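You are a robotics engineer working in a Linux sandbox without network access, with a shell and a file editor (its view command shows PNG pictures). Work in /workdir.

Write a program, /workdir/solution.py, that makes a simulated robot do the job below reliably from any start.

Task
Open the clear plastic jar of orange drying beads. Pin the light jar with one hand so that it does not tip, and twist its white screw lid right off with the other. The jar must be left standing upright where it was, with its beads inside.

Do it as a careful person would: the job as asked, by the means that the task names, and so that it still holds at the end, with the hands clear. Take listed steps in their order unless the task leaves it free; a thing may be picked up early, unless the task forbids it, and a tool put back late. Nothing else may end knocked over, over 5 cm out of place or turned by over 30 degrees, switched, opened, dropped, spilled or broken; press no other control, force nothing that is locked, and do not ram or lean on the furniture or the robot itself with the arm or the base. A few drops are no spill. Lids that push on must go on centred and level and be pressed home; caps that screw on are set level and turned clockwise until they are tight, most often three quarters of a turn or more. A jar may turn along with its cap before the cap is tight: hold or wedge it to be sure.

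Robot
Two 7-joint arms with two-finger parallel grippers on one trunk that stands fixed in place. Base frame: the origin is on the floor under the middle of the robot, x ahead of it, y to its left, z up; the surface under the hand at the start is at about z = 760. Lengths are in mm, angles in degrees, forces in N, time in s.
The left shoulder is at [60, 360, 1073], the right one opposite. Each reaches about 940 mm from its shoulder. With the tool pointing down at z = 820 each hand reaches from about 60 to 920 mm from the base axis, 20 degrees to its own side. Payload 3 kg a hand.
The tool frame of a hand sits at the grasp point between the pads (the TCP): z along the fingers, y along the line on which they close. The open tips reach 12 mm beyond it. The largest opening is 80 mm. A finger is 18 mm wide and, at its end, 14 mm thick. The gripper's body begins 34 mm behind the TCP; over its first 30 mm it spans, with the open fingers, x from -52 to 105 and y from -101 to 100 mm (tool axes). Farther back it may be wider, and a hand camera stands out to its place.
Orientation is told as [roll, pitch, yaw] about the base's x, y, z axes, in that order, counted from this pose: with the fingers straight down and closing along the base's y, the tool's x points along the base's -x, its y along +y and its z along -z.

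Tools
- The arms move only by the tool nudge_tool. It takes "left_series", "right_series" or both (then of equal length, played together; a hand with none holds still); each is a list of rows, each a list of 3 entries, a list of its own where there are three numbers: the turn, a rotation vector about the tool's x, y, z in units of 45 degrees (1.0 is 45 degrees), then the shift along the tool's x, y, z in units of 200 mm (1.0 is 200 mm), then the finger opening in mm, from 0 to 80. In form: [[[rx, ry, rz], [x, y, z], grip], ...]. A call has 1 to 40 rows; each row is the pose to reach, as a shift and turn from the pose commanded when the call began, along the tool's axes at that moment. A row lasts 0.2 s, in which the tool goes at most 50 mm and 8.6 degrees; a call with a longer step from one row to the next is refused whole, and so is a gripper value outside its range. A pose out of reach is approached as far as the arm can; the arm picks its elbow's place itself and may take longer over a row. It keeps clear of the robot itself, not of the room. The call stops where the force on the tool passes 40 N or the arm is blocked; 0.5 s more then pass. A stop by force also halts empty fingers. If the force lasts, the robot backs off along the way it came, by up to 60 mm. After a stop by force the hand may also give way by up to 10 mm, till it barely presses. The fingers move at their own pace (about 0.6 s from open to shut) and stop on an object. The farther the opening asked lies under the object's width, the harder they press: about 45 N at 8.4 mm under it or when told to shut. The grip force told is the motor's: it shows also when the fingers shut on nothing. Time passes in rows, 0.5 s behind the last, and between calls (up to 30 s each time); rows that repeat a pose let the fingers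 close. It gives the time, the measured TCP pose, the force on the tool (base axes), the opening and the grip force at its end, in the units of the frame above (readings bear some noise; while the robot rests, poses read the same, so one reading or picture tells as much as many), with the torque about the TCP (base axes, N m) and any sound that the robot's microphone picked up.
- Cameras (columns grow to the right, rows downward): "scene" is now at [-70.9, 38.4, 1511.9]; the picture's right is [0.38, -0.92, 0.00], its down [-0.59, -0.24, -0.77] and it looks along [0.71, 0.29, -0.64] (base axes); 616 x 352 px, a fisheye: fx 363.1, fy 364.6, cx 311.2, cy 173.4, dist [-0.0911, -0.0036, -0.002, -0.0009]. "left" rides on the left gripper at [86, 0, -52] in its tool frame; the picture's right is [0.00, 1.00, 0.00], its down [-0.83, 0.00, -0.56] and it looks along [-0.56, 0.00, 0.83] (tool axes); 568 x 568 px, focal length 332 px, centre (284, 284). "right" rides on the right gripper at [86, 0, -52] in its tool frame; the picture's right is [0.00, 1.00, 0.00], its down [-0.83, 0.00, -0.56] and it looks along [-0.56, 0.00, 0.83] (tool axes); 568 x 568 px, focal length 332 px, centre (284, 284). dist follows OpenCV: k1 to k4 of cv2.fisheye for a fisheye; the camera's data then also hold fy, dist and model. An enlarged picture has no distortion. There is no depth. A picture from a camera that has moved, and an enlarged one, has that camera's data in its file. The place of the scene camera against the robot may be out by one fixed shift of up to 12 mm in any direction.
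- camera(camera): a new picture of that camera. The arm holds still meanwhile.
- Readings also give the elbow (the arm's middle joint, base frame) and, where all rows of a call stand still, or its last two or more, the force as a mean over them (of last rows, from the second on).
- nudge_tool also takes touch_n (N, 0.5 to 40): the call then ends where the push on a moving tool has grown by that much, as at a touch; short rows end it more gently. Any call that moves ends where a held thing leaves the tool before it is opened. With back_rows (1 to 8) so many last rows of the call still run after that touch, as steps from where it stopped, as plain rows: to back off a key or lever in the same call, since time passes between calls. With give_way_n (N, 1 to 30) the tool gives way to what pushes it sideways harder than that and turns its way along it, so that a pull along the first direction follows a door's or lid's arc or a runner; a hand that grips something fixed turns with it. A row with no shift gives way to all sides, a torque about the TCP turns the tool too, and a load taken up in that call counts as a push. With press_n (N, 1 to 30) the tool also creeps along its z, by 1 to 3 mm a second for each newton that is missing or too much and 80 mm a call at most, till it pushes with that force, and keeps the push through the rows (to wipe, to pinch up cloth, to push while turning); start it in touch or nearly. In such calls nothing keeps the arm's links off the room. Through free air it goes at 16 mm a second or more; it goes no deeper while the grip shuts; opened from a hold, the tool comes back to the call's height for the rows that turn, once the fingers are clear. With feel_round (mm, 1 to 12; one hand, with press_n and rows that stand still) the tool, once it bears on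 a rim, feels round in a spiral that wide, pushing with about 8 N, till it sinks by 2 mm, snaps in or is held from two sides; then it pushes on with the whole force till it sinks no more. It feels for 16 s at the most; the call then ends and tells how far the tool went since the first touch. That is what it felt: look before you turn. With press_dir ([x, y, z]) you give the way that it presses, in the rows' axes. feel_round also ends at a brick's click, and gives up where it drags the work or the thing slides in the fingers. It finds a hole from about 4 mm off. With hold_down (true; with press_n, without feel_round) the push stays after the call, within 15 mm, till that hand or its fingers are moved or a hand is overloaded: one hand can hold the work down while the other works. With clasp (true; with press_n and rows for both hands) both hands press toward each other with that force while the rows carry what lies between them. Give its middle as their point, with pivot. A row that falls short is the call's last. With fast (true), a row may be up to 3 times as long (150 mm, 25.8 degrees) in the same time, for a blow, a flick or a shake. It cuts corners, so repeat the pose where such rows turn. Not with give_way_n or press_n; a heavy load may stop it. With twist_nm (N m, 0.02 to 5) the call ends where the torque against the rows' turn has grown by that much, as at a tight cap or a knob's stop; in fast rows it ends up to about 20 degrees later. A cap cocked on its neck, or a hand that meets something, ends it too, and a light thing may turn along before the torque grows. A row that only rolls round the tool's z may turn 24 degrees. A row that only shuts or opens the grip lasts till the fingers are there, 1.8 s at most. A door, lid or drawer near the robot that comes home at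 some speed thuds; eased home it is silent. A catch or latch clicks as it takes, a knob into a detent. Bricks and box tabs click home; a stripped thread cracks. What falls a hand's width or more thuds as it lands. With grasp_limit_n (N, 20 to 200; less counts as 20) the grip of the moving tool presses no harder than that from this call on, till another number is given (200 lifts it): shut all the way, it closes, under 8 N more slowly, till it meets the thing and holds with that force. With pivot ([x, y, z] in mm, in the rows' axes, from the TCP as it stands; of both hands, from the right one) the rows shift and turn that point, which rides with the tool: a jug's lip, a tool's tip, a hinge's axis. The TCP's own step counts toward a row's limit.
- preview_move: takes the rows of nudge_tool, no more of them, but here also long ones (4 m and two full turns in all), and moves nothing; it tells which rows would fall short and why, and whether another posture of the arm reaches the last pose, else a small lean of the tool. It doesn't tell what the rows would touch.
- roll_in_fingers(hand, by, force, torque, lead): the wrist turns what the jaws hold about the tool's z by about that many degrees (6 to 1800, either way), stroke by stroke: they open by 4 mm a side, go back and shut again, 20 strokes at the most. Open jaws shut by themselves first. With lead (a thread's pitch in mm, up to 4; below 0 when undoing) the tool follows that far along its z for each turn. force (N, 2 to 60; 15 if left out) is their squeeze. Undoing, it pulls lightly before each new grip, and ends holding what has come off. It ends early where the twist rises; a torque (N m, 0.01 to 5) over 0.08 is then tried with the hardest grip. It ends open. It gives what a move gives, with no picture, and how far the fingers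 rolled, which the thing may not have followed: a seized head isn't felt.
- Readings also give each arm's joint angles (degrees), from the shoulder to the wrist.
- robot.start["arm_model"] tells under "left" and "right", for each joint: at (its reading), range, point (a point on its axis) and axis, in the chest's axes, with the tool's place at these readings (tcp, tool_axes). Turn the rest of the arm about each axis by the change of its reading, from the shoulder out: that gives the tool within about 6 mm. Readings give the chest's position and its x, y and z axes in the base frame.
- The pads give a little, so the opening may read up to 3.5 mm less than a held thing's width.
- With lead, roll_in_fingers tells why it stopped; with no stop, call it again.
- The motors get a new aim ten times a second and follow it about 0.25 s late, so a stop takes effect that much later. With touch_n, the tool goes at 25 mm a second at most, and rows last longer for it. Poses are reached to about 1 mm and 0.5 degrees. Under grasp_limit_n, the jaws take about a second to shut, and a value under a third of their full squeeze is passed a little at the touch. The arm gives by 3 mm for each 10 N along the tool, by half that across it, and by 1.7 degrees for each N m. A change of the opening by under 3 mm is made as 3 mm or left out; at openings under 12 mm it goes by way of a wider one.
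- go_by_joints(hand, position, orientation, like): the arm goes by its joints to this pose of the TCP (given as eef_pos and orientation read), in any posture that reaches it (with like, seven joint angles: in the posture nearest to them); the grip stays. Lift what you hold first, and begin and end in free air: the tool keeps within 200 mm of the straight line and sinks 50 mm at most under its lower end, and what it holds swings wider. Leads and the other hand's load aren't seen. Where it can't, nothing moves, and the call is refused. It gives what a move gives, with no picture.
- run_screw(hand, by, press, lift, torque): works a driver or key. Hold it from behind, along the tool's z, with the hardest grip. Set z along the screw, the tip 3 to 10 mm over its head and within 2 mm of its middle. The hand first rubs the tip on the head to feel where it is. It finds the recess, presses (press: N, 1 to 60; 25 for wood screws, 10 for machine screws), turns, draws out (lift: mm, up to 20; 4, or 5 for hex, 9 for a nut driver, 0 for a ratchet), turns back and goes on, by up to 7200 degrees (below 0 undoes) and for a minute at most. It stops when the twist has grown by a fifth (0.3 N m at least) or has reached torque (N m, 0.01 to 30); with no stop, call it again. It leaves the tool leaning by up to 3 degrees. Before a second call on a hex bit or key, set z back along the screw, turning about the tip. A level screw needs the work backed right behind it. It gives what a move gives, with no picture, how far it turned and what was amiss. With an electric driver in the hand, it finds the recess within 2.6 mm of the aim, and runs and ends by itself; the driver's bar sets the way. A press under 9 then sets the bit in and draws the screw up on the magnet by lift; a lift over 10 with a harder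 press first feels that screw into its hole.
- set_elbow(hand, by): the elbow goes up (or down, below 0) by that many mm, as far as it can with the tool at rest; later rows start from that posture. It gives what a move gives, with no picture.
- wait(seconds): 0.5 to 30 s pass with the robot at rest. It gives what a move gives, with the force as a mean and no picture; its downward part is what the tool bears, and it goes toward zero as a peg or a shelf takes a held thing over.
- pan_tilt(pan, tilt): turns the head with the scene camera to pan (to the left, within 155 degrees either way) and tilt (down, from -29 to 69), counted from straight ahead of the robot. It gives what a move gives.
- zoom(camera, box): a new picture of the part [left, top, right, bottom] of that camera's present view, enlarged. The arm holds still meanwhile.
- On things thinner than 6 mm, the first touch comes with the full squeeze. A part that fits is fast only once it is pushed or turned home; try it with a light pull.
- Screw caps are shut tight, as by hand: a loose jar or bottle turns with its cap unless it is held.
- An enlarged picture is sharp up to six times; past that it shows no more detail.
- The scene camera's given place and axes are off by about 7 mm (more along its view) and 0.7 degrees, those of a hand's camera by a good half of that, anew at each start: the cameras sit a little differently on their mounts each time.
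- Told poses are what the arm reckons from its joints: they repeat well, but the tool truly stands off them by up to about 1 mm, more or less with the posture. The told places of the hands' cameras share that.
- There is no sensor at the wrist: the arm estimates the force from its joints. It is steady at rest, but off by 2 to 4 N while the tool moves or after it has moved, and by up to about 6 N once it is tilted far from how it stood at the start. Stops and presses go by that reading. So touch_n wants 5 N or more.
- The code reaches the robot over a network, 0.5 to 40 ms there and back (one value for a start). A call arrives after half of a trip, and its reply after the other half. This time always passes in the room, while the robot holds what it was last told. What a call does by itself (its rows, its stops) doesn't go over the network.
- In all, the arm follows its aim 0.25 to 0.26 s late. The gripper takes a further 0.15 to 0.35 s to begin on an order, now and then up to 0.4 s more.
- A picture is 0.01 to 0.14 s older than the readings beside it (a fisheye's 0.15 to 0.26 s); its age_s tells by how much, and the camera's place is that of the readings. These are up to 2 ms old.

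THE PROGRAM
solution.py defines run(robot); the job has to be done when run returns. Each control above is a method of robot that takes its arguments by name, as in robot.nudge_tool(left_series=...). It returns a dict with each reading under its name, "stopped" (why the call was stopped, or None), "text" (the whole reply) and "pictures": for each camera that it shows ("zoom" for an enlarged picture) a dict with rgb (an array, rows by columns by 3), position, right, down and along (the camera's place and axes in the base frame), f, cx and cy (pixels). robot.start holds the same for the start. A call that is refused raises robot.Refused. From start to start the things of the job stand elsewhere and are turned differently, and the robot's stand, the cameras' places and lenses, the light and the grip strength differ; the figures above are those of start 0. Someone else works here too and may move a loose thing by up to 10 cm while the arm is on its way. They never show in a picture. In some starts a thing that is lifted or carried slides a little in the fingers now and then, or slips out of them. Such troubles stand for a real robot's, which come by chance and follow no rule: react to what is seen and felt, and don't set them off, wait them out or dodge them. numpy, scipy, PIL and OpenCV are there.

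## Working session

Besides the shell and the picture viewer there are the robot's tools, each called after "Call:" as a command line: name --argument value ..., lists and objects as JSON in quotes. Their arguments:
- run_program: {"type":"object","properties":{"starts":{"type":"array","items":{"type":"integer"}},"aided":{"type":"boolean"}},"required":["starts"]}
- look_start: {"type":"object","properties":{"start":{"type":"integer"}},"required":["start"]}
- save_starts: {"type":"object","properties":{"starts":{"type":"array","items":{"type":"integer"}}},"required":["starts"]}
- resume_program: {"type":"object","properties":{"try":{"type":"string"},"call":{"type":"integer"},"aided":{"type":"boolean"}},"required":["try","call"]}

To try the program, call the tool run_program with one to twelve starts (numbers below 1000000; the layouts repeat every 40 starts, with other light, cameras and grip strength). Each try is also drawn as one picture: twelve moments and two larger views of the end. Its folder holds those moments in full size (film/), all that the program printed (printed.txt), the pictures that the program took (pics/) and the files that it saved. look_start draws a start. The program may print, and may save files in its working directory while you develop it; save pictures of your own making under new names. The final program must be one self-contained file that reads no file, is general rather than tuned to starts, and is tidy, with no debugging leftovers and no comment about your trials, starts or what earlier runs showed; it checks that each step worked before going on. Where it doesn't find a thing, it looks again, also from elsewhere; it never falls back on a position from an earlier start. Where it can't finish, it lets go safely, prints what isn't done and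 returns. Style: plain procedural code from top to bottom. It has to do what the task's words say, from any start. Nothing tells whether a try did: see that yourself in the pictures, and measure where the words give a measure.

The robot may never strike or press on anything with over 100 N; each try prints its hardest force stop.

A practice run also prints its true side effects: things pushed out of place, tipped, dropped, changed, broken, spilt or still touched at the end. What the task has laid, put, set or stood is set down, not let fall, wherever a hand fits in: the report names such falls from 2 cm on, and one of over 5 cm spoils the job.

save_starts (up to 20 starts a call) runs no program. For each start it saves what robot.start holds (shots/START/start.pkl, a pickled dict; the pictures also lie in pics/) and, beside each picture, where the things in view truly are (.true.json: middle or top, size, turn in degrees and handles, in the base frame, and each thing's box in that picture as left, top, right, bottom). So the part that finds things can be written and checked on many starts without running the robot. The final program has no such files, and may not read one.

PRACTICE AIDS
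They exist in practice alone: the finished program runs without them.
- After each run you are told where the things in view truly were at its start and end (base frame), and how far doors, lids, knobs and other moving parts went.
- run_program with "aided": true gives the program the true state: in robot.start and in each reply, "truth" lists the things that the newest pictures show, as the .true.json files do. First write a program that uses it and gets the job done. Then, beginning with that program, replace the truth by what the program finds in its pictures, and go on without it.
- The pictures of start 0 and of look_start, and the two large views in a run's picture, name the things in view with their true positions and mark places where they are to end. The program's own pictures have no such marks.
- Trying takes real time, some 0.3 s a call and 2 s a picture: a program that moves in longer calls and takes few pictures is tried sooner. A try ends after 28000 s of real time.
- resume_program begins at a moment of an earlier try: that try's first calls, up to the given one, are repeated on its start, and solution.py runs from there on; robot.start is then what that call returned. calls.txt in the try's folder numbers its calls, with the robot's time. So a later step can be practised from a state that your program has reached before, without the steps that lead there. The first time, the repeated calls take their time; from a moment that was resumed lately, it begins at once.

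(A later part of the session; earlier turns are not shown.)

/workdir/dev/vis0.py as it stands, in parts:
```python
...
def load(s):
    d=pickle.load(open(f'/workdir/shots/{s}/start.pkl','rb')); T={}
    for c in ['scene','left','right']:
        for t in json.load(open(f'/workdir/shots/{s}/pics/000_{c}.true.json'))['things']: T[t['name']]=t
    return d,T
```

```bash
cd /workdir; cat solution.py; cat dev/t1.py dev/t2.py; cat dev/kin.py dev/geom.py dev/cover.py
```

```text
import numpy as np, cv2
from scipy.spatial.transform import Rotation as Rot
DOWN = np.diag([-1.0, 1.0, -1.0])
def rot(rpy): return Rot.from_euler("xyz", rpy, degrees=True).as_matrix() @ DOWN
def rpy(R): return Rot.from_matrix(R @ DOWN).as_euler("xyz", degrees=True)
def pose(st, h): return np.array(st[h+"_eef_pos"], float), rot(st[h+"_orientation"])
def rows_to(st, h, p, R, grip, step=40, ang=8, n=None):
    p0, R0 = pose(st, h)
    d = R0.T @ (np.array(p, float) - p0); w = Rot.from_matrix(R0.T @ R).as_rotvec(degrees=True)
    if n is None: n = int(max(1, np.ceil(np.linalg.norm(d)/step), np.ceil(np.linalg.norm(w)/ang)))
    return [[(w*k/n/45).tolist(), (d*k/n/200).tolist(), grip] for k in range(1, n+1)]
def move(robot, st, h, p, R, grip=80, step=40, ang=8, **kw):
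    st = robot.nudge_tool(**{h+"_series": rows_to(st, h, p, R, grip, step, ang)}, **kw)
    print(h, np.round(p), "->", st[h+"_eef_pos"], st[h+"_orientation"], st[h+"_joint angles"], st[h+"_ft_force"], st["stopped"], list(st.get("pictures", {})))
    return st
import pickle
def run(robot):
    st = robot.start
    jar = None
    for t in st["truth"]:
        if t["name"]=="desiccant jar": jar=np.array(t["centre"][:2])
    tg={"left":[470,400,1070],"right":[470,-400,1070]}
    st = robot.nudge_tool(**{h+"_series": rows_to(st,h,tg[h],rot([0,0,0]),80,n=12) for h in tg})
    r = robot.pan_tilt(pan=0, tilt=44)
    out={}
    r = robot.zoom(camera="scene", box=[140,3,480,343]); out["scene"]=r
    if jar is None: jar=np.array([t["centre"][:2] for t in r["truth"] if t["name"]=="desiccant jar"][0])
    side = 1 if jar[1]>0 else -1; h="left" if side>0 else "right"
    sd=np.degrees(np.arctan2(360-side*jar[1],60-jar[0]))%360
    az=side*(sd-35); R=rot([0,88,az]); p=np.r_[jar,819]-5*R[:,2]
    st = robot.go_by_joints(hand=h, position=(p-130*R[:,2]+[0,0,190]).tolist(), orientation=rpy(R).tolist(), like=[-5,25,15,120,115,75,15])
    print(jar, az, st[h+"_joint angles"])
    st = move(robot, st, h, p-110*R[:,2]+[0,0,90], R)
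    out["look"]=robot.camera(camera=h); out["look_st"]=st; out["hand"]=h; out["jar"]=jar
    st = move(robot, st, h, p-65*R[:,2], R, step=25)
    out["near"]=robot.camera(camera=h); out["near_st"]=st
    pickle.dump(out,open("data.pkl","wb"))
from percep import *
from vis0 import load
import pickle,glob,time
np.set_printoptions(suppress=True,precision=2,linewidth=200)
ts=[];errs=[]
items=[]
for s in range(40):
    d,T=load(s)
    for h in ('left','right'): items.append((f'{s}{h}',d['pictures'][h],d,h,np.array(T['lid']['centre'][:2])))
for f in sorted(glob.glob('/workdir/runs/007*/data.pkl')):
    o=pickle.load(open(f,'rb')); h=o['hand']
    for k in ('look','near'): items.append((f[14:-9]+k,o[k]['pictures'][h],o[k+'_st'],h,o['jar']))
t0=time.time()
for name,pic,st,h,xy in items:
    p,R=pose(st,h); t,sc=mount_error(pic,p,R,full=True); ts.append(np.r_[t,sc])
    c=np.r_[xy,871.]
    u,v=project(pic,c)
    if 60<u<508 and 40<v<350:
        raw,_=fit_lid(pic,c)
        pic2=dict(pic,position=pic['position']+R@t)
        e,q=fit_lid(pic2,c+[2,-2,0])
        ray=c-pic2['position']; ep=pic2['position']+(e-pic2['position'])*(871-pic2['position'][2])/(e-pic2['position'])[2]
        print(name,'t',t,round(sc,2),'raw',raw-c,'cal',e-c,'onplane',(ep-c)[:2],round(q,2),round(np.linalg.norm(ray)))
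ts=np.array(ts); print(ts[:80].mean(0),ts[:80].std(0),ts[:,3].min(),np.abs(ts).max(0),(time.time()-t0)/len(items))
from percep import *
from vis0 import load
import vis0,pickle,glob,time,warnings
warnings.simplefilter('ignore')
np.set_printoptions(suppress=True,precision=2,linewidth=200)
def undist(pic):
    f=420.;u,v=np.meshgrid(np.arange(800)+.5,np.arange(500)+.5)
    P=pic['position']+pic['along']+((u-400)/f)[...,None]*pic['right']+((v-250)/f)[...,None]*pic['down']
    uv=vis0.project(pic,P).astype(np.float32)-.5
    return dict(rgb=cv2.remap(pic['rgb'],uv[...,0],uv[...,1],cv2.INTER_CUBIC),position=pic['position'],right=pic['right'],down=pic['down'],along=pic['along'],f=f,cx=400,cy=250)
items=[]
for s in range(40):
    d,T=load(s); items.append((f'{s}scene',undist(d['pictures']['scene']),np.array(T['lid']['centre'][:2])))
for f in sorted(glob.glob('/workdir/runs/007*/data.pkl')):
    o=pickle.load(open(f,'rb')); h=o['hand']
    items.append((f[14:-9]+'zoom',o['scene']['pictures']['zoom'],o['jar']))
    for k in ('look','near'): items.append((f[14:-9]+k,o[k]['pictures'][h],o['jar']))
for name,pic,xy in items:
    t0=time.time(); c=white_discs(pic,871.)
    print(name,' | '.join(f"{'OK' if np.linalg.norm(p-xy)<35 else 'xx'} {p-xy} {s:.2f} b{b[0]:.2f} {b[1]:.2f}" for p,s,b in c[:3]))
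print(time.time()-t0)
import numpy as np, pickle
from scipy.spatial.transform import Rotation as Rot
from common import *
st0=pickle.load(open('/workdir/shots/0/start.pkl','rb'))
def fk(m,q):
    R=np.eye(3); t=np.array([0,0,1073.]); ax=[];pt=[]
    for a,p,dq in zip(np.array(m['axis']),np.array(m['point']),np.radians(np.array(q)-m['at'])):
        ax.append(R@a); pt.append(R@p+t)
        J=Rot.from_rotvec(a*dq).as_matrix()
        t=t+R@(p-J@p); R=R@J
    return R@np.array(m['tcp'])+t, R@np.array(m['tool_axes']).T, np.array(ax), np.array(pt)
def ik(m,p,R,q0,it=80):
    q=np.array(q0,float); lo,hi=np.array(m['range']).T
    for i in range(it):
        pp,RR,ax,pt=fk(m,q)
        e=np.r_[(p-pp)/300,Rot.from_matrix(R@RR.T).as_rotvec()]
        if np.linalg.norm(e)<1e-3: return q,True
        J=np.vstack([np.cross(ax,pp-pt).T/300,ax.T])
        dq=J.T@np.linalg.solve(J@J.T+0.003*np.eye(6),e)
        dq*=min(1,0.3/np.abs(dq).max())
        q=np.clip(q+np.degrees(dq),lo,hi)
    return q,False
if __name__=="__main__":
    m=st0['arm_model']['left']
    np.set_printoptions(suppress=True,linewidth=200)
    for jx,jy in [(520,0),(545,250),(600,-170),(680,0),(680,250),(780,-200),(820,0),(820,200),(900,0)]:
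        print('jar',jx,jy)
        for az in (90,105,120,135,150):   # side of the jar on which the holder stands
            R=rot([0,88,az]); p=np.array([jx,jy,818.])-5*R[:,2]
            q,ok=ik(m,p,R,[-10,40,10,110,100,90,20])
            _,_,ax,pt=fk(m,q)
            q2,ok2=ik(m,p-110*R[:,2],R,q)
            print('  az',az,ok,np.round(q),'wrist',np.round(pt[4]),'elbow',np.round(pt[3]),'pre',ok2,np.round(q2))
import numpy as np, pickle
from scipy.spatial import cKDTree
from scipy.spatial.transform import Rotation as Rot
from common import *
def prism(poly, y0, y1, step=2.0):
    # poly in (x, behind); surface points in tool frame
    pts=[]
    poly=np.array(poly,float)
    for a,b in zip(poly,np.roll(poly,-1,0)):
        n=int(np.linalg.norm(b-a)/step)+1
        for t in np.linspace(0,1,n+1):
            p=a+(b-a)*t
            for y in np.linspace(y0,y1,int((y1-y0)/step)+2): pts.append([p[0],y,-p[1]])
    return np.array(pts)
def hand(open_):
    h=open_/2
    P=[prism([(-16,34),(16,34),(20,49),(22,110),(-22,110),(-20,49)],-103,103),
       prism([(72,60),(93,46),(109,71),(90,86)],-15,15),
       prism([(28,92),(28,100),(82,76),(78,68)],-8,8),
       prism([(-28,42),(-52,42),(-52,84),(-28,84)],-15,15)]
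    for s in (1,-1):
        a,b=sorted([s*h,s*(h+14)]); P.append(prism([(-9,-12),(9,-12),(9,8),(-9,8)],a,b))
        a,b=sorted([s*(h+10),s*(h+26)]); P.append(prism([(-10,8),(10,8),(10,34),(-10,34)],a,b))
    return np.vstack(P)
if __name__=="__main__":
    for th,zh,d in [(0,818,5),(4,816,6),(4,822,6)]:
        Rh=rot([0,90-th,0]); ph=np.array([d,0,zh])   # holder stands on +x side, points to -x
        H=hand(68)@Rh.T+ph; tree=cKDTree(H)
        print('holder',th,zh,'lowest',H[:,2].min().round(1),'palm',np.hypot(*H[(np.abs(H[:,1])<25)&(H[:,2]<850)][:,:2].T).min().round(1))
        for cam in ('out','in'):
            for al in (0,15,20,25,30,40):
                row=[]
                for phi in (0,20,30,40,50,60,70):
                    R=rot([0,-al,0]) if cam=='out' else rot([0,al,180])
                    R=Rot.from_euler('z',phi,degrees=True).as_matrix()@R
                    p=np.array([0,0,867.0])-3*R[:,2]
                    L=hand(80)@R.T+p
                    row.append(tree.query(L)[0].min())
                print(cam,al,np.round(row))
from kin import *
from vis0 import load
def span(p,R,side):
    S=np.array([60,360*side,1073.]); v=p-207*R[:,2]-S; u=v-(v@R[:,2])*R[:,2]
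    return np.linalg.norm(v-88*u/np.linalg.norm(u))
def hold(xy,side,beta):
    sd=np.degrees(np.arctan2(360-side*xy[1],60-xy[0]))%360
    az=side*(sd-beta); R=rot([0,88,az]); return np.r_[xy,819]-5*R[:,2],R,az
def lid(xy,lam,al):
    R=rot([0,-al,lam-180]); return np.r_[xy,868]-3*R[:,2],R
J=[np.array(load(s)[1]['desiccant jar']['centre'][:2]) for s in range(40)]
for al,win,stroke,beta,lim in [(30,55,60,30,700),(30,55,60,45,700),(33,60,60,40,705),(33,60,45,40,705)]:
  for both in (0,1):
    out=[]
    for j in J:
        near=1 if j[1]>0 else -1
        res=None
        for sh in range(0,400,10):
          for side in ([near,-near] if both and sh==0 else [near]):
            d=np.array([560,0])-j; xy=j+sh*d/np.linalg.norm(d)
            for b in (beta,30,22):
                p,R,az=hold(xy,side,b)
                if span(p,R,side)>lim: continue
                ok=[l for l in np.arange(-win,win+1,5) if span(*lid(xy,az+180+l,al),-side)<lim]
                if len(ok)>=stroke/5+1: res=sh; break
            if res is not None: break
          if res is not None: break
        out.append(res)
    print(al,win,stroke,beta,'both' if both else 'near',sum(o==0 for o in out),[o for o in out if o!=0])
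```

```bash
cd /workdir; ls runs/006_start0 runs/006_start0/*; cat runs/006_start0/printed.txt | cut -c1-260; cat runs/006_start0/calls.txt | cut -c1-200; cat dev/vis0.py dev/t3.py dev/mont.py
```

```text
runs/006_start0/calls.txt
runs/006_start0/film.png
runs/006_start0/printed.txt
runs/006_start0/solution.py

runs/006_start0:
calls.txt
film
film.png
pics
printed.txt
solution.py

runs/006_start0/film:
00_0s.png
01_13s.png
02_26s.png
03_32s.png
04_45s.png
05_57s.png
06_68s.png
07_81s.png
08_94s.png
09_100s.png
10_112s.png
11_119s.png

runs/006_start0/pics:
000_left.json
000_left.png
000_right.json
000_right.png
000_scene.json
000_scene.png
006_left.json
006_left.png
007_right.json
007_right.png
009_left.json
009_left.png
012_left.json
012_left.png
013_right.json
013_right.png
016_left.json
016_left.png
017_right.json
017_right.png
018_zoom.json
018_zoom.png
023_zoom.json
023_zoom.png
025_left.json
025_left.png
036_left.json
036_left.png
047_left.json
047_left.png
058_left.json
058_left.png
070_left.json
070_left.png
081_left.json
081_left.png
092_left.json
092_left.png
103_left.json
103_left.png
<class 'list'> [{'name': 'desiccant jar', 'centre': [585.0, 2.0, 814.0], 'size': [68.0, 68.0, 108.0], 'yaw': -20.0, 'tilt': 0, 'foot_top_z': [760.0, 868.0]}, {'name': 'lid', 'centre': [585.0, 2.0, 864.0], 'size': [58.0, 57.0, 15.0], 'yaw': -20.0, 'tilt': 0, 'f
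right [584.   1. 983.] -> [584.3, 0.9, 982.1] [0.1, -29.9, 59.9] [9.8, 14.3, 25.5, 124.9, 25.1, 16.7, -49.3] [-0.8, -0.1, 0.3] None []
joints 6.9 stop None 
   left [557.9, 103.2, 972.6] [-1.9, 88.1, 102.9] F[-1.6, -2.3, -0.8] T[-0.1, -0.66, 0.37] w80.0 g0.0 
   right [584.3, 0.6, 982.4] [0.2, -30.0, 59.7] F[-2.1, 0.0, 0.4] T[-0.07, 0.03, -0.18] w80.0 g0.2
[-12.8, 16.0, 22.9, 136.7, 108.1, 72.0, 24.6]
left [558. 103. 823.] -> [557.9, 103.4, 822.6] [-5.4, 88.1, 99.7] [-10.5, 40.6, 18.7, 127.3, 106.1, 72.6, 9.3] [-0.8, -2.7, -1.5] None []
left [584.   7. 819.] -> [583.0, 7.4, 819.1] [10.7, 87.9, 115.9] [-2.9, 46.4, 23.3, 117.2, 113.7, 64.8, 10.0] [-1.7, -1.7, -1.7] None []
at jar 10.9 stop None 
   left [583.0, 7.4, 819.1] [10.7, 87.9, 115.9] F[-1.7, -1.7, -1.7] T[-0.18, -0.67, 0.41] w80.0 g0.1 
   right [584.4, 0.7, 982.3] [0.2, -30.0, 59.7] F[-1.4, 0.3, 0.4] T[-0.08, 0.08, -0.2] w80.0 g0.0
   >> left joints allow a turn about the tool's z of: [230.0, -110.0]
held 13.1 stop None 
   left [583.2, 7.3, 819.3] [11.7, 87.9, 116.8] F[-0.6, -1.9, -1.5] T[-0.18, -0.66, 0.31] w66.7 g30.5 
   right [584.4, 0.7, 982.3] [0.2, -30.0, 59.7] F[-1.4, 0.3, 0.3] T[-0.08, 0.06, -0.2] w80.0 g0.0
   >> left joints allow a turn about the tool's z of: [230.0, -110.0]
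right [584.   1. 869.] -> [584.9, 0.9, 870.1] [-0.1, -30.1, 60.3] [8.5, 29.5, 28.0, 124.5, 25.6, 2.6, -55.5] [-1.1, 0.5, -0.1] None []
at lid 15.2 stop None 
   left [583.1, 7.4, 819.3] [11.7, 87.9, 116.8] F[-1.3, -1.2, -0.1] T[-0.13, -0.58, 0.3] w66.7 g31.0 
   right [584.9, 0.9, 870.1] [-0.1, -30.1, 60.3] F[-1.1, 0.5, -0.1] T[-0.14, -0.08, -0.08] w80.0 g0.0
   >> right joints allow a turn about the tool's z of: [200.0, -230.0]
grip 17.6 stop None 
   left [583.7, 6.6, 819.3] [11.7, 87.8, 116.9] F[0.3, -4.4, -1.5] T[-0.05, -0.65, 0.49] w66.7 g30.5 
   right [584.0, 1.0, 869.1] [0.1, -30.1, 60.2] F[-1.9, 3.1, -0.2] T[-0.06, 0.14, -0.15] w56.2 g31.0
   >> right joints allow a turn about the tool's z of: [200.0, -230.0]
turn 0 -104 18.7 stop None 
   left [584.3, 6.6, 819.4] [8.6, 87.7, 114.7] F[1.2, -4.7, -0.9] T[0.13, -0.61, 0.95] w66.7 g30.3 
   right [584.8, 1.0, 869.2] [-0.1, -29.9, 75.1] F[-1.7, 3.3, 0.0] T[-0.08, 0.17, -0.82] w56.2 g31.2
   >> right joints allow a turn about the tool's z of: [210.0, -200.0]
turn 0 -72 20.0 stop None 
   left [583.9, 6.5, 819.2] [9.3, 87.5, 114.6] F[1.5, -5.6, -1.2] T[0.09, -0.56, 0.69] w66.7 g30.9 
   right [584.9, 0.7, 869.4] [0.0, -30.1, 108.2] F[-3.7, 2.4, 0.5] T[-0.22, -0.13, -0.26] w56.2 g31.5
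   >> right joints allow a turn about the tool's z of: [230.0, -160.0]
turn 0 -32 21.5 stop None 
   left [584.1, 6.9, 819.2] [11.6, 87.7, 116.8] F[2.9, -5.3, -1.7] T[-0.2, -0.55, 0.43] w66.7 g30.0 
   right [585.3, 1.4, 869.8] [-0.1, -30.0, 148.0] F[-5.3, 0.1, 3.8] T[-0.13, 0.16, -0.4] w56.2 g30.9
   >> right joints allow a turn about the tool's z of: [260.0, -120.0]
pull 22.6 stop None 
   left [584.0, 6.8, 820.4] [8.5, 87.8, 113.7] F[1.5, -3.1, 1.8] T[-0.11, -0.6, 0.43] w66.7 g30.8 
   right [585.5, 1.3, 871.0] [-0.1, -29.9, 148.0] F[-4.0, -0.3, -5.3] T[-0.06, 0.06, -0.38] w56.2 g31.6
   >> right joints allow a turn about the tool's z of: [260.0, -120.0]
open 25.9 stop None 
   left [583.1, 7.1, 819.2] [9.7, 87.8, 114.8] F[-1.9, -3.1, -1.3] T[-0.16, -0.6, 0.54] w66.7 g30.8 
   right [585.3, 2.0, 869.7] [-0.1, -30.0, 148.0] F[0.5, -1.0, -1.2] T[-0.08, 0.15, -0.29] w72.2 g0.0
   >> right joints allow a turn about the tool's z of: [260.0, -120.0]
grip 30.9 stop None 
   left [584.0, 6.7, 819.3] [7.5, 87.7, 112.7] F[1.8, -4.6, -1.4] T[-0.01, -0.72, 0.42] w66.7 g30.0 
   right [584.3, 1.2, 868.6] [-0.1, -29.9, 60.4] F[-3.3, 2.2, 2.7] T[-0.17, 0.22, -0.14] w56.9 g30.7
   >> right joints allow a turn about the tool's z of: [200.0, -220.0]
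turn 1 -104 32.0 stop None 
   left [584.1, 6.5, 819.3] [8.1, 87.6, 113.4] F[2.4, -5.4, -1.8] T[-0.06, -0.68, 0.43] w66.7 g30.8 
   right [584.5, 0.9, 868.8] [0.0, -29.9, 76.3] F[-2.8, 1.7, 1.7] T[-0.02, 0.18, -0.12] w56.9 g30.9
   >> right joints allow a turn about the tool's z of: [210.0, -200.0]
turn 1 -72 33.4 stop None 
   left [584.3, 6.3, 819.3] [13.2, 87.5, 118.5] F[1.9, -5.5, -1.4] T[-0.05, -0.58, 0.53] w66.7 g30.5 
   right [585.2, 0.8, 869.4] [0.2, -30.0, 108.1] F[-4.8, 2.1, 1.0] T[0.08, 0.09, -0.37] w56.9 g30.4
   >> right joints allow a turn about the tool's z of: [230.0, -160.0]
turn 1 -32 34.9 stop None 
   left [584.3, 6.8, 819.4] [19.0, 87.7, 124.3] F[3.7, -3.7, -1.4] T[-0.21, -0.53, 0.45] w66.7 g30.4 
   right [586.2, 1.5, 869.9] [0.1, -30.1, 148.1] F[-5.4, 0.0, 3.8] T[-0.1, -0.03, -0.1] w56.9 g31.4
   >> right joints allow a turn about the tool's z of: [260.0, -120.0]
pull 36.0 stop None 
   left [584.4, 6.7, 820.2] [18.8, 87.7, 124.1] F[2.0, -3.4, 1.6] T[-0.23, -0.3, 0.52] w66.7 g30.6 
   right [586.0, 1.2, 870.8] [0.1, -30.2, 148.1] F[-4.7, 0.1, -3.6] T[0.03, -0.35, -0.27] w56.9 g30.7
   >> right joints allow a turn about the tool's z of: [260.0, -120.0]
open 39.1 stop None 
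   left [583.1, 6.9, 819.1] [8.6, 87.8, 113.7] F[-0.9, -2.3, -0.2] T[-0.14, -0.69, 0.36] w66.7 g30.6 
   right [585.2, 2.0, 869.6] [0.0, -30.0, 148.1] F[-1.5, -0.8, 0.5] T[-0.1, -0.15, -0.22] w71.8 g0.0
   >> right joints allow a turn about the tool's z of: [260.0, -120.0]
grip 43.7 stop None 
   left [584.6, 6.6, 819.4] [14.0, 87.5, 119.3] F[2.0, -4.6, -1.0] T[-0.09, -0.46, 0.62] w66.7 g30.8 
   right [585.3, 0.3, 868.8] [0.2, -29.8, 60.2] F[-5.5, 2.7, 1.6] T[-0.04, -0.02, -0.24] w56.9 g31.4
   >> right joints allow a turn about the tool's z of: [200.0, -230.0]
turn 2 -104 44.6 stop None 
   left [584.5, 6.6, 819.4] [13.8, 87.5, 119.1] F[2.0, -3.5, -0.6] T[0.0, -0.51, 0.5] w66.7 g30.7 
   right [585.3, 0.2, 869.0] [0.1, -29.9, 75.9] F[-5.5, 2.7, 0.0] T[-0.15, -0.09, -0.34] w56.9 g30.8
   >> right joints allow a turn about the tool's z of: [210.0, -200.0]
turn 2 -72 46.0 stop None 
   left [584.6, 6.6, 819.4] [18.6, 87.6, 123.9] F[3.1, -4.3, -1.1] T[-0.1, -0.34, 0.45] w66.7 g30.5 
   right [586.1, 0.6, 869.2] [0.0, -29.9, 108.0] F[-5.7, 3.2, 2.4] T[0.12, -0.16, -0.33] w56.9 g31.5
   >> right joints allow a turn about the tool's z of: [230.0, -160.0]
turn 2 -32 47.6 stop None 
   left [584.8, 6.6, 819.4] [23.6, 87.7, 129.0] F[3.7, -4.2, -1.7] T[-0.22, -0.38, 0.42] w66.7 g30.5 
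   right [586.7, 1.0, 869.6] [-0.1, -30.1, 148.3] F[-7.5, 0.0, 3.6] T[0.34, -0.27, -0.4] w56.9 g31.1
   >> right joints allow a turn about the tool's z of: [260.0, -120.0]
pull 48.7 stop None 
   left [584.6, 6.4, 820.1] [24.6, 87.8, 129.9] F[3.0, -4.3, 0.6] T[-0.29, -0.31, 0.37] w66.7 g30.5 
   right [586.8, 0.8, 870.3] [0.0, -30.0, 148.2] F[-5.4, -0.3, -2.5] T[0.36, -0.37, -0.43] w56.9 g31.4
   >> right joints allow a turn about the tool's z of: [260.0, -120.0]
open 51.8 stop None 
   left [583.2, 7.1, 819.2] [7.7, 87.8, 112.9] F[-0.8, -2.9, -0.8] T[-0.07, -0.67, 0.3] w66.7 g30.5 
   right [585.8, 1.3, 869.3] [-0.4, -29.9, 148.3] F[0.1, -1.4, 0.1] T[-0.05, -0.12, -0.31] w71.8 g0.1
   >> right joints allow a turn about the tool's z of: [260.0, -120.0]
grip 57.0 stop None 
   left [584.2, 6.9, 819.5] [13.8, 87.8, 119.1] F[3.2, -5.0, -0.5] T[0.05, -0.61, 0.32] w66.7 g30.2 
   right [585.2, 1.0, 868.7] [0.1, -29.4, 60.2] F[-4.2, 2.6, 0.4] T[0.17, 0.17, -0.16] w56.9 g31.7
   >> right joints allow a turn about the tool's z of: [200.0, -220.0]
turn 3 -104 58.0 stop None 
   left [584.1, 6.6, 819.6] [10.9, 87.5, 116.2] F[2.2, -5.2, -1.6] T[0.04, -0.59, 0.47] w66.7 g30.4 
   right [585.5, 0.0, 868.6] [0.1, -29.7, 76.1] F[-4.4, 3.0, 0.8] T[-0.13, 0.02, -0.2] w56.9 g31.4
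   >> right joints allow a turn about the tool's z of: [210.0, -200.0]
turn 3 -72 59.3 stop None 
   left [584.4, 7.0, 819.6] [17.5, 87.6, 122.7] F[3.6, -4.1, -1.6] T[-0.11, -0.48, 0.38] w66.7 g30.5 
   right [586.5, 0.5, 868.7] [0.3, -29.7, 107.8] F[-5.5, 2.1, 2.8] T[-0.05, 0.01, -0.2] w56.9 g31.2
   >> right joints allow a turn about the tool's z of: [230.0, -160.0]
turn 3 -32 60.8 stop None 
   left [584.6, 7.2, 819.5] [18.4, 87.7, 123.7] F[3.8, -4.6, -2.0] T[-0.29, -0.43, 0.34] w66.7 g30.0 
   right [586.9, 1.1, 868.8] [0.4, -29.9, 147.9] F[-5.6, -1.0, 4.4] T[-0.08, -0.19, -0.32] w56.9 g31.0
   >> right joints allow a turn about the tool's z of: [260.0, -120.0]
pull 61.9 stop None 
   left [584.4, 7.2, 819.6] [14.7, 87.5, 119.9] F[1.3, -3.3, -1.1] T[-0.06, -0.38, 0.5] w66.7 g30.7 
   right [587.1, 0.7, 871.2] [0.6, -30.0, 147.9] F[-5.5, 1.4, -1.9] T[-0.25, -0.18, -0.46] w56.9 g31.6
   >> right joints allow a turn about the tool's z of: [260.0, -120.0]
open 65.2 stop None 
   left [583.0, 7.0, 819.6] [7.8, 87.8, 112.9] F[-1.1, -3.3, -0.3] T[-0.16, -0.68, 0.31] w66.7 g30.6 
   right [586.6, 0.7, 869.3] [0.5, -29.8, 147.8] F[0.2, -1.6, -1.0] T[-0.07, -0.03, -0.35] w72.2 g0.1
   >> right joints allow a turn about the tool's z of: [260.0, -120.0]
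grip 69.8 stop None 
   left [583.9, 6.7, 819.4] [8.6, 87.7, 113.8] F[0.4, -4.4, 0.0] T[-0.05, -0.6, 0.49] w66.7 g30.5 
   right [585.9, 1.0, 868.6] [0.6, -30.1, 59.8] F[-3.7, 2.0, 1.8] T[0.08, -0.01, -0.1] w57.3 g31.0
   >> right joints allow a turn about the tool's z of: [200.0, -230.0]
turn 4 -104 70.8 stop None 
   left [584.1, 6.6, 819.5] [8.7, 87.6, 114.0] F[0.7, -3.7, -1.0] T[-0.1, -0.54, 0.49] w66.7 g30.6 
   right [586.0, 0.9, 868.7] [0.4, -29.9, 75.6] F[-4.3, 2.6, 3.8] T[-0.33, 0.1, -0.13] w57.3 g31.1
   >> right joints allow a turn about the tool's z of: [210.0, -200.0]
turn 4 -72 72.1 stop None 
   left [584.3, 6.6, 819.5] [16.1, 87.7, 121.3] F[3.2, -5.0, -0.7] T[-0.17, -0.31, 0.43] w66.7 g30.6 
   right [586.4, 0.7, 868.5] [0.4, -30.3, 107.8] F[-7.5, 2.1, 2.7] T[0.04, -0.08, -0.29] w57.3 g32.0
   >> right joints allow a turn about the tool's z of: [230.0, -160.0]
turn 4 -32 73.6 stop None 
   left [584.7, 6.9, 819.5] [15.7, 87.7, 121.0] F[5.3, -5.1, -1.4] T[-0.2, -0.29, 0.31] w66.7 g30.0 
   right [586.6, 0.9, 868.4] [0.1, -30.7, 147.9] F[-7.7, 0.3, 3.2] T[-0.17, -0.08, -0.34] w57.3 g31.8
   >> right joints allow a turn about the tool's z of: [260.0, -120.0]
pull 74.7 stop None 
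   left [584.2, 6.9, 819.5] [12.7, 87.6, 117.9] F[3.1, -3.7, -0.4] T[0.02, -0.32, 0.39] w66.7 g30.6 
   right [587.1, 0.6, 870.8] [0.1, -30.3, 147.9] F[-5.3, 1.2, -1.2] T[-0.32, -0.21, -0.47] w57.3 g31.1
   >> right joints allow a turn about the tool's z of: [260.0, -120.0]
open 78.0 stop None 
   left [583.1, 7.1, 819.1] [7.5, 87.8, 112.6] F[-1.6, -2.8, -0.5] T[0.0, -0.59, 0.43] w67.1 g31.0 
   right [585.9, 1.0, 868.7] [0.1, -30.5, 147.9] F[0.1, -0.9, -0.2] T[-0.23, -0.02, -0.28] w72.5 g0.1
   >> right joints allow a turn about the tool's z of: [260.0, -120.0]
grip 82.8 stop None 
   left [583.7, 6.9, 819.3] [10.7, 87.7, 115.8] F[0.9, -3.4, -1.0] T[0.0, -0.5, 0.47] w67.1 g30.5 
   right [586.6, 0.1, 868.2] [-0.2, -29.9, 60.2] F[-3.1, 1.5, 0.0] T[-0.07, -0.17, -0.21] w57.3 g31.6
   >> right joints allow a turn about the tool's z of: [200.0, -230.0]
turn 5 -104 83.8 stop None 
   left [583.9, 6.9, 819.4] [11.5, 87.6, 116.7] F[2.2, -3.2, -0.5] T[0.08, -0.4, 0.35] w67.1 g30.6 
   right [586.8, 0.2, 868.3] [-0.4, -30.0, 76.4] F[-3.9, 1.7, 0.0] T[-0.12, -0.15, -0.23] w57.3 g31.4
   >> right joints allow a turn about the tool's z of: [210.0, -200.0]
turn 5 -72 85.1 stop None 
   left [584.1, 6.9, 819.4] [13.2, 87.6, 118.4] F[3.0, -3.9, -0.7] T[-0.09, -0.38, 0.35] w67.1 g31.6 
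   right [586.9, 0.4, 868.6] [-0.4, -29.7, 108.2] F[-5.4, 0.7, 0.2] T[0.02, 0.06, -0.41] w57.3 g31.4
   >> right joints allow a turn about the tool's z of: [230.0, -160.0]
turn 5 -32 86.7 stop None 
   left [584.9, 7.0, 819.5] [17.3, 87.6, 122.6] F[4.6, -4.2, -0.7] T[-0.08, -0.36, 0.42] w67.1 g30.8 
   right [587.7, 0.8, 868.7] [-0.2, -29.8, 148.0] F[-8.7, 1.8, 0.6] T[-0.32, -0.2, -0.23] w57.3 g31.5
   >> right joints allow a turn about the tool's z of: [260.0, -120.0]
pull 87.8 stop None 
   left [584.5, 7.0, 819.5] [15.0, 87.5, 120.3] F[3.3, -3.0, -0.7] T[-0.04, -0.37, 0.45] w67.1 g31.2 
   right [587.8, 1.2, 871.0] [-0.1, -29.8, 148.0] F[-6.1, 0.2, -2.0] T[-0.21, -0.18, -0.33] w57.3 g31.7
   >> right joints allow a turn about the tool's z of: [250.0, -120.0]
open 90.9 stop None 
   left [583.1, 7.3, 819.0] [8.0, 87.7, 113.2] F[-1.0, -2.0, -1.3] T[-0.08, -0.63, 0.37] w66.7 g30.4 
   right [587.1, 0.7, 869.3] [-0.3, -29.8, 148.0] F[-1.7, -1.7, 0.0] T[-0.15, -0.2, -0.16] w72.2 g0.0
   >> right joints allow a turn about the tool's z of: [250.0, -120.0]
grip 95.8 stop None 
   left [583.4, 6.9, 818.6] [9.3, 87.7, 114.5] F[0.2, -3.9, -2.3] T[-0.09, -0.63, 0.51] w66.7 g30.6 
   right [586.0, 0.6, 868.4] [0.0, -29.9, 60.2] F[-1.7, 0.5, 1.3] T[-0.07, 0.1, -0.1] w57.3 g30.9
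   >> right joints allow a turn about the tool's z of: [200.0, -230.0]
turn 6 -104 96.8 stop None 
   left [583.8, 6.9, 818.7] [11.4, 87.6, 116.6] F[0.9, -3.1, -1.2] T[-0.05, -0.55, 0.54] w66.7 g30.5 
   right [586.3, 0.8, 868.6] [-0.3, -29.6, 76.4] F[-3.0, 0.3, 0.1] T[-0.02, 0.05, 0.03] w57.3 g31.1
   >> right joints allow a turn about the tool's z of: [210.0, -200.0]
turn 6 -72 98.2 stop None 
   left [584.1, 6.9, 818.9] [12.8, 87.6, 118.1] F[1.9, -3.0, -1.8] T[-0.1, -0.51, 0.48] w66.7 g30.3 
   right [586.7, 0.9, 868.9] [0.0, -29.8, 108.1] F[-4.6, 0.6, 0.4] T[-0.14, 0.01, -0.36] w57.3 g30.5
   >> right joints allow a turn about the tool's z of: [230.0, -160.0]
turn 6 -32 99.7 stop None 
   left [584.5, 7.3, 818.5] [12.6, 87.6, 117.9] F[3.3, -3.1, -1.7] T[-0.11, -0.43, 0.47] w66.7 g30.5 
   right [587.0, 1.6, 868.7] [0.5, -30.1, 147.9] F[-5.9, -0.4, 2.8] T[-0.12, -0.13, -0.26] w57.3 g30.7
   >> right joints allow a turn about the tool's z of: [250.0, -120.0]
pull 100.8 stop None 
   left [584.2, 7.4, 819.2] [14.6, 87.7, 119.9] F[3.3, -2.3, -0.8] T[-0.02, -0.42, 0.39] w66.7 g30.8 
   right [587.7, 0.8, 871.8] [0.5, -30.0, 148.1] F[-4.9, -1.9, -0.6] T[-0.18, -0.16, -0.37] w57.3 g30.8
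   >> right joints allow a turn about the tool's z of: [250.0, -120.0]
open 104.1 stop None 
   left [583.3, 7.1, 818.8] [8.0, 87.7, 113.2] F[-1.1, -3.2, -1.4] T[-0.12, -0.6, 0.42] w67.1 g31.6 
   right [587.1, 1.1, 868.6] [0.4, -29.9, 148.0] F[-1.1, -1.0, -0.2] T[-0.24, -0.09, -0.31] w72.5 g0.1
   >> right joints allow a turn about the tool's z of: [250.0, -120.0]
grip 108.7 stop None 
   left [583.3, 7.1, 818.8] [8.4, 87.7, 113.6] F[-1.0, -2.6, -1.9] T[-0.12, -0.67, 0.41] w67.1 g31.6 
   right [586.0, 0.8, 869.0] [0.0, -30.3, 60.1] F[0.4, -0.8, -0.1] T[0.08, 0.14, -0.09] w57.3 g31.3
   >> right joints allow a turn about the tool's z of: [200.0, -230.0]
turn 7 -104 109.6 stop None 
   left [583.3, 6.7, 818.9] [8.4, 87.7, 113.5] F[-1.3, -2.6, -1.5] T[-0.07, -0.62, 0.43] w67.1 g31.4 
   right [586.0, 0.4, 869.3] [-0.2, -30.2, 76.1] F[-0.8, 0.5, 1.1] T[-0.27, 0.1, -0.2] w57.3 g32.2
   >> right joints allow a turn about the tool's z of: [210.0, -200.0]
turn 7 -72 111.0 stop None 
   left [583.7, 6.9, 818.6] [10.3, 87.7, 115.5] F[0.3, -2.7, -2.3] T[-0.32, -0.62, 0.39] w67.1 g32.1 
   right [586.8, 0.7, 869.2] [-0.1, -30.0, 108.1] F[-2.5, 0.2, -0.2] T[-0.08, 0.13, -0.39] w57.3 g31.5
   >> right joints allow a turn about the tool's z of: [230.0, -160.0]
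turn 7 -32 112.5 stop None 
   left [584.0, 7.0, 818.3] [11.7, 87.6, 116.9] F[1.2, -3.3, -1.0] T[-0.04, -0.5, 0.62] w67.1 g31.1 
   right [587.5, 1.5, 869.1] [0.1, -30.2, 148.0] F[-4.2, -1.0, 2.3] T[-0.14, 0.1, -0.4] w57.3 g31.3
   >> right joints allow a turn about the tool's z of: [250.0, -120.0]
pull 113.6 stop None 
   left [583.4, 6.9, 818.9] [10.1, 87.7, 115.2] F[0.1, -1.6, -1.2] T[-0.04, -0.56, 0.51] w67.1 g31.7 
   right [587.3, 1.1, 872.5] [0.1, -30.0, 147.9] F[-1.9, -0.5, -1.5] T[-0.27, 0.08, -0.36] w57.3 g31.4
   >> right joints allow a turn about the tool's z of: [250.0, -120.0]
open 116.0 stop None 
   left [583.4, 7.1, 818.7] [8.1, 87.7, 113.3] F[-1.0, -2.5, -1.6] T[-0.11, -0.61, 0.53] w66.7 g30.6 
   right [587.7, 1.1, 868.8] [0.0, -30.1, 147.9] F[0.1, -0.7, 1.2] T[-0.16, 0.08, -0.21] w71.8 g0.0
   >> right joints allow a turn about the tool's z of: [250.0, -120.0]
1 1.3 s pan_tilt
2 3.6 s nudge_tool
3 6.9 s go_by_joints
4 8.6 s nudge_tool
5 8.6 s camera
6 8.6 s camera
7 10.9 s nudge_tool
8 11.0 s camera
9 13.1 s nudge_tool
10 13.1 s camera
11 13.1 s camera
12 15.2 s nudge_tool
13 17.6 s nudge_tool
14 17.6 s camera
15 17.6 s camera
16 17.6 s zoom
17 18.7 s nudge_tool
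18 20.0 s nudge_tool
19 21.5 s nudge_tool
20 21.5 s zoom
21 22.6 s nudge_tool
22 22.6 s camera
23 23.6 s nudge_tool
24 25.9 s nudge_tool
25 28.8 s nudge_tool
26 30.9 s nudge_tool
27 32.0 s nudge_tool
28 33.4 s nudge_tool
29 34.9 s nudge_tool
30 36.0 s nudge_tool
31 36.0 s camera
32 36.9 s nudge_tool
33 39.1 s nudge_tool
34 41.8 s nudge_tool
35 43.7 s nudge_tool
36 44.6 s nudge_tool
37 46.0 s nudge_tool
38 47.6 s nudge_tool
39 48.7 s nudge_tool
40 48.7 s camera
41 49.6 s nudge_tool
42 51.8 s nudge_tool
43 54.6 s nudge_tool
44 57.0 s nudge_tool
45 58.0 s nudge_tool
46 59.3 s nudge_tool
47 60.8 s nudge_tool
48 61.9 s nudge_tool
49 61.9 s camera
50 62.9 s nudge_tool
51 65.2 s nudge_tool
52 67.9 s nudge_tool
53 69.8 s nudge_tool
54 70.8 s nudge_tool
55 72.1 s nudge_tool
56 73.6 s nudge_tool
57 74.7 s nudge_tool
58 74.7 s camera
59 75.7 s nudge_tool
60 78.0 s nudge_tool
61 80.7 s nudge_tool
62 82.8 s nudge_tool
63 83.8 s nudge_tool
64 85.1 s nudge_tool
65 86.7 s nudge_tool
66 87.8 s nudge_tool
67 87.8 s camera
68 88.8 s nudge_tool
69 90.9 s nudge_tool
70 93.7 s nudge_tool
71 95.8 s nudge_tool
72 96.8 s nudge_tool
73 98.2 s nudge_tool
74 99.7 s nudge_tool
75 100.8 s nudge_tool
76 100.8 s camera
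77 101.7 s nudge_tool
78 104.1 s nudge_tool
79 106.8 s nudge_tool
80 108.7 s nudge_tool
81 109.6 s nudge_tool
82 111.0 s nudge_tool
83 112.5 s nudge_tool
84 113.6 s nudge_tool
85 113.6 s camera
86 114.5 s nudge_tool
87 116.0 s nudge_tool
88 118.9 s nudge_tool
import numpy as np, cv2, pickle, json
def project(pic, P):
    d=np.asarray(P,float)-pic['position']
    x,y,z=d@pic['right'],d@pic['down'],d@pic['along']
    z=np.maximum(z,1e-6); a,b=x/z,y/z
    if pic.get('model')=='fisheye':
        r=np.hypot(a,b)+1e-9; t=np.arctan(r); k=pic['dist']
        s=t*(1+k[0]*t**2+k[1]*t**4+k[2]*t**6+k[3]*t**8)/r; a,b=a*s,b*s
    return np.stack([pic['f']*a+pic['cx'],pic.get('fy',pic['f'])*b+pic['cy']],-1)
def rect(pic,z,x0,x1,y0,y1,res):
    X,Y=np.meshgrid(np.arange(x1,x0,-res),np.arange(y1,y0,-res),indexing='ij')
    uv=project(pic,np.stack([X,Y,np.full_like(X,z,dtype=float)],-1)).astype(np.float32)-0.5
    return cv2.remap(pic['rgb'],uv[...,0],uv[...,1],cv2.INTER_LINEAR)
def load(s):
    d=pickle.load(open(f'/workdir/shots/{s}/start.pkl','rb')); T={}
    for c in ['scene','left','right']:
        for t in json.load(open(f'/workdir/shots/{s}/pics/000_{c}.true.json'))['things']: T[t['name']]=t
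    return d,T
from geom import *
Rh=rot([0,88,0]); H=hand(68)@Rh.T+np.array([0,0,821.])-5*Rh[:,2]; tree=cKDTree(H); print('lowest',H[:,2].min())
for op in (80,72,57):
    print('opening',op)
    for phi in (0,20,30,45,55,58):
        R=rot([0,-32,phi]); print(phi,[int(tree.query(hand(op)@R.T+np.array([0,0,867.5+dz])-3*R[:,2])[0].min()) for dz in (0,3,10,18,25,35,45,60,80)])
R=rot([0,-32,0]); print('setdown lowest non-finger',(hand(57)@R.T+np.array([0,0,771.5])-3*R[:,2])[hand(57)[:,2]<-33][:,2].min())
import cv2,sys,numpy as np
out,cols,size=sys.argv[1],int(sys.argv[2]),int(sys.argv[3])
ims=[]
for f in sys.argv[4:]:
    im=cv2.imread(f); s=size/max(im.shape[:2]); im=cv2.resize(im,None,fx=s,fy=s,interpolation=cv2.INTER_AREA if s<1 else cv2.INTER_CUBIC)
    c=np.zeros((size,size,3),np.uint8); c[:im.shape[0],:im.shape[1]]=im[:size,:size]
    cv2.putText(c,'/'.join(f.split('/')[-3::2]),(4,14),0,0.45,(0,255,255),1); ims.append(c)
while len(ims)%cols: ims.append(ims[0]*0)
cv2.imwrite(out,np.vstack([np.hstack(ims[i:i+cols]) for i in range(0,len(ims),cols)]))
```

View /workdir/start0/pics/000_scene.png

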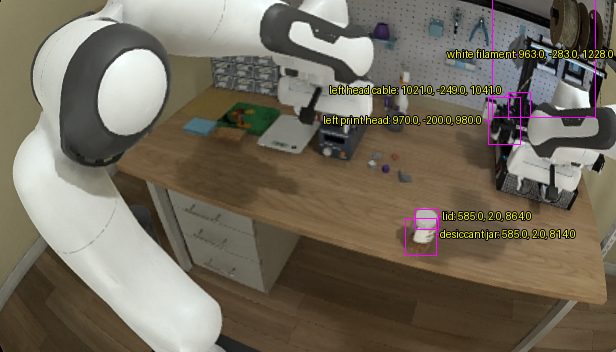

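View /workdir/runs/006_start0/film.png

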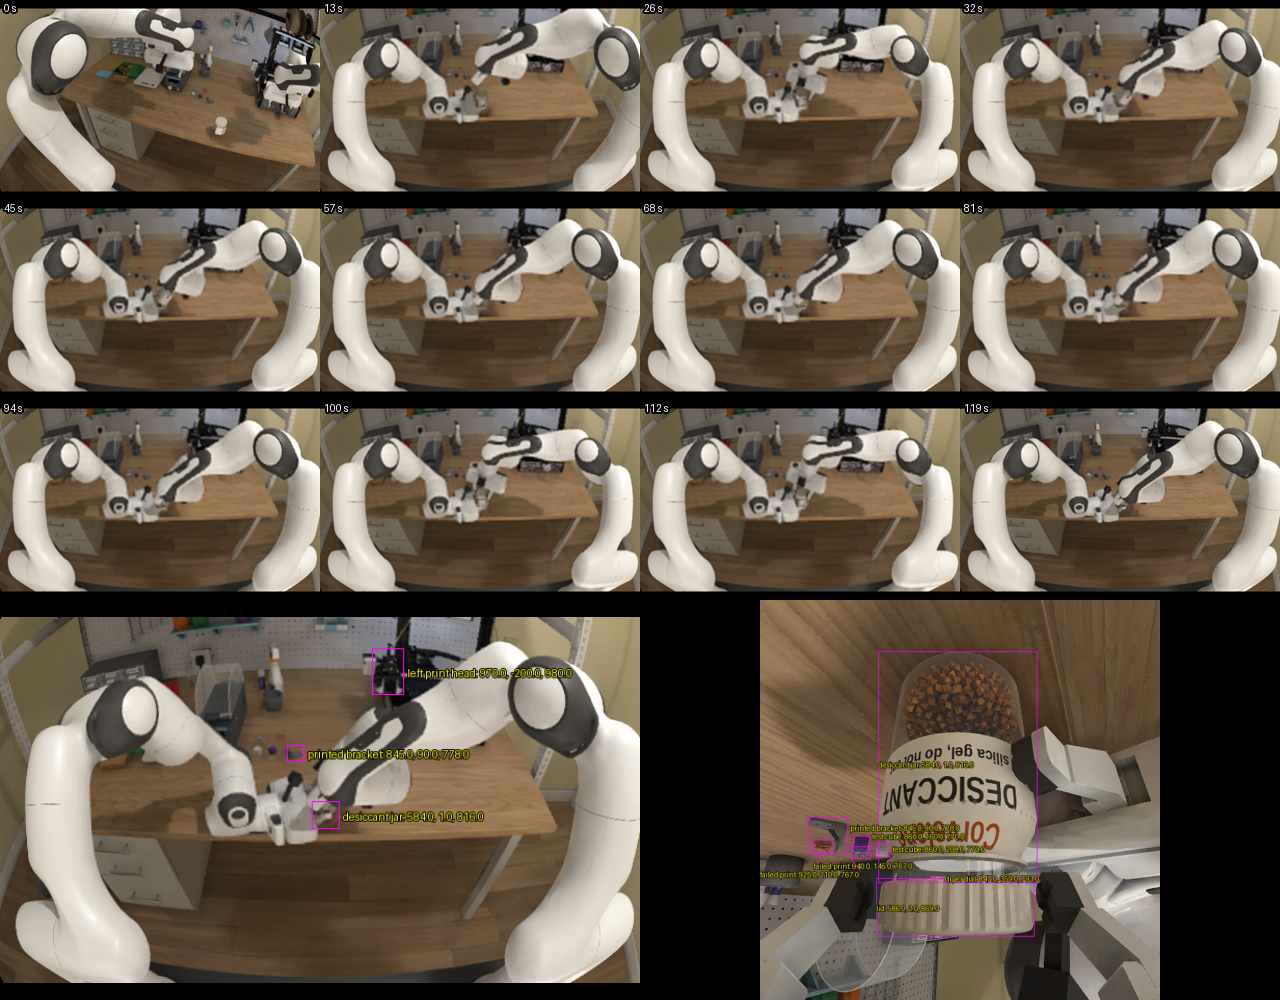

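```bash
cd /workdir; sed -n 15,200p runs/006_start0/solution.py; python dev/mont.py /tmp/m.png 4 400 runs/007_start{1,5,11,34}/pics/*zoom.png runs/007_start1/pics/00[1-9]_*t.png runs/007_start34/pics/00[1-9]_*t.png; ls runs/007_start1/pics; python - <<'E'
import sys; sys.path.insert(0,'/workdir/dev')
from vis0 import *
for s in range(40):
    d,T=load(s); print(s,T['desiccant jar']['centre'][:2],[ (k,v['centre'][:2]) for k,v in T.items() if 'left print head' in k], end=' | ')
print(d['arm_model']['left']['range'])
print(d.keys())
E
```

```text
    return st
def path(robot, st, h, poses, grip, **kw):
    p0, R0 = pose(st, h)
    rows = [[(Rot.from_matrix(R0.T @ R).as_rotvec(degrees=True)/45).tolist(), (R0.T @ (p-p0)/200).tolist(), grip] for p, R in poses]
    return robot.nudge_tool(**{h+"_series": rows}, **kw)
def show(tag, st):
    print(tag, st["time"], "stop", st["stopped"], *[f"\n   {h} {st[h+'_eef_pos']} {st[h+'_orientation']} F{st[h+'_ft_force']} T{st[h+'_ft_torque']} w{st[h+'_grip_width']} g{st[h+'_finger_force']}" for h in ("left","right")])
    known=("time","left_","right_","chest","head")
    for l in st["text"].split("\n"):
        if not l.startswith(known): print("   >>", l)
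def shut(robot, h, grip, **kw):
    return robot.nudge_tool(**{h+"_series": [[[0,0,0],[0,0,0],grip]]*3}, **kw)
def run(robot):
    st = robot.start
    print(type(st["truth"]), str(st["truth"])[:300])
    jar = np.array([585., 2, 0])
    robot.pan_tilt(pan=0, tilt=45)
    def lidpose(lam, z):
        R = rot([0,-30,lam-180]); return jar+[0,0,z]-3*R[:,2], R
    az=105
    Rh = rot([0,88,az]); ph = jar+[0,0,819]-5*Rh[:,2]
    st = move(robot, st, "right", *lidpose(-120, 980))
    st = robot.go_by_joints(hand="left", position=(ph-100*Rh[:,2]+[0,0,150]).tolist(), orientation=rpy(Rh).tolist(), like=[-3,30,10,120,105,75,20]); show("joints", st); print(st["left_joint angles"])
    st = move(robot, st, "left", ph-100*Rh[:,2], Rh, step=25)
    robot.camera(camera="left"); robot.camera(camera="right")
    st = move(robot, st, "left", ph, Rh, step=12); show("at jar", st)
    robot.camera(camera="left")
    st = shut(robot, "left", 0, grasp_limit_n=35); show("held", st)
    robot.camera(camera="left"); robot.camera(camera="right")
    z=866.5
    st = move(robot, st, "right", *lidpose(-120, z), step=15); show("at lid", st)
    for k in range(8):
        s0 = st
        st = shut(robot, "right", 0, grasp_limit_n=35); show("grip", st)
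        if k==0:
            robot.camera(camera="left"); robot.camera(camera="right"); robot.zoom(camera="scene", box=[258,110,358,210])
        for a in (-120,-104,-72):
            b={-120:-104,-104:-72,-72:-32}[a]
            p0,R0=lidpose(a,z); fake={"right_eef_pos":p0,"right_orientation":rpy(R0)}
            st = path(robot, fake, "right", [lidpose(l,z) for l in np.arange(a+8,b+1,8)], 0); show(f"turn {k} {b}", st)
        if k==0: robot.zoom(camera="scene", box=[258,110,358,210])
        p0,R0=lidpose(-32,z); fake={"right_eef_pos":p0,"right_orientation":rpy(R0)}
        st = path(robot, fake, "right", [lidpose(-32,z+4)]*3, 0); show("pull", st)
        robot.camera(camera="left")
        p0,R0=lidpose(-32,z+4); fake={"right_eef_pos":p0,"right_orientation":rpy(R0)}
        st = path(robot, fake, "right", [lidpose(-32,z)]*2, 0)
        st = shut(robot, "right", 72); show("open", st)
        st = path(robot, st, "right", [lidpose(l,z) for l in np.arange(-40,-121,-8)], 72)
000_left.json
000_left.png
000_right.json
000_right.png
000_scene.json
000_scene.png
003_zoom.json
003_zoom.png
007_right.json
007_right.png
009_right.json
009_right.png
0 [585.0, 2.0] [('left print head', [970.0, -200.0])] | 1 [810.0, -58.0] [] | 2 [680.0, 49.0] [('left print head', [920.0, -200.0])] | 3 [616.0, 15.0] [('left print head', [970.0, -250.0])] | 4 [651.0, 38.0] [('left print head', [970.0, -250.0])] | 5 [654.0, 177.0] [] | 6 [800.0, 3.0] [('left print head', [970.0, -200.0])] | 7 [603.0, -49.0] [('left print head', [970.0, -250.0])] | 8 [635.0, 16.0] [] | 9 [801.0, -71.0] [] | 10 [787.0, 188.0] [] | 11 [749.0, 252.0] [('left print head', [971.0, -200.0])] | 12 [780.0, -52.0] [] | 13 [698.0, -22.0] [('left print head', [1020.0, -250.0])] | 14 [665.0, 21.0] [] | 15 [700.0, 43.0] [] | 16 [597.0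, -162.0] [] | 17 [741.0, -130.0] [('left print head', [921.0, -200.0])] | 18 [629.0, -18.0] [] | 19 [634.0, 88.0] [] | 20 [712.0, 52.0] [] | 21 [697.0, 185.0] [('left print head', [921.0, -250.0])] | 22 [578.0, 21.0] [('left print head', [920.0, -250.0])] | 23 [618.0, -15.0] [('left print head', [921.0, -250.0])] | 24 [744.0, -176.0] [] | 25 [772.0, -196.0] [] | 26 [770.0, 59.0] [('left print head', [1020.0, -250.0])] | 27 [659.0, -127.0] [('left print head', [921.0, -300.0])] | 28 [709.0, -20.0] [('left print head', [970.0, -200.0])] | 29 [631.0, 28.0] [('left print head', [920.0, -250.0])] | 30 [752.0, -101.0] [] | 31 [545.0, 85.0] [('left print head', [920.0, -200.0])] | 32 [689.0, 119.0] [] | 33 [696.0, 44.0] [('left print head', [970.0, -300.0])] | 34 [818.0, 152.0] [] | 35 [661.0, 117.0] [] | 36 [768.0, -182.0] [] | 37 [661.0, 35.0] [('left print head', [920.0, -250.0])] | 38 [632.0, -94.0] [] | 39 [578.0, -100.0] [('left print head', [920.0, -250.0])] | [[-164.0, 164.0], [-99.0, 99.0], [-164.0, 164.0], [6.0, 174.0], [-164.0, 164.0], [-33.0, 179.0], [-209.0, 119.0]]
dict_keys(['stopped', 'text', 'time', 'left_eef_pos', 'left_orientation', 'left_ft_force', 'left_ft_torque', 'left_grip_width', 'left_finger_force', 'left_joint angles', 'left_elbow', 'right_eef_pos', 'right_orientation', 'right_ft_force', 'right_ft_torque', 'right_grip_width', 'right_finger_force', 'right_joint angles', 'right_elbow', 'chest position', 'chest axes', 'head pan, tilt', 'pictures', 'arm_model'])
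```

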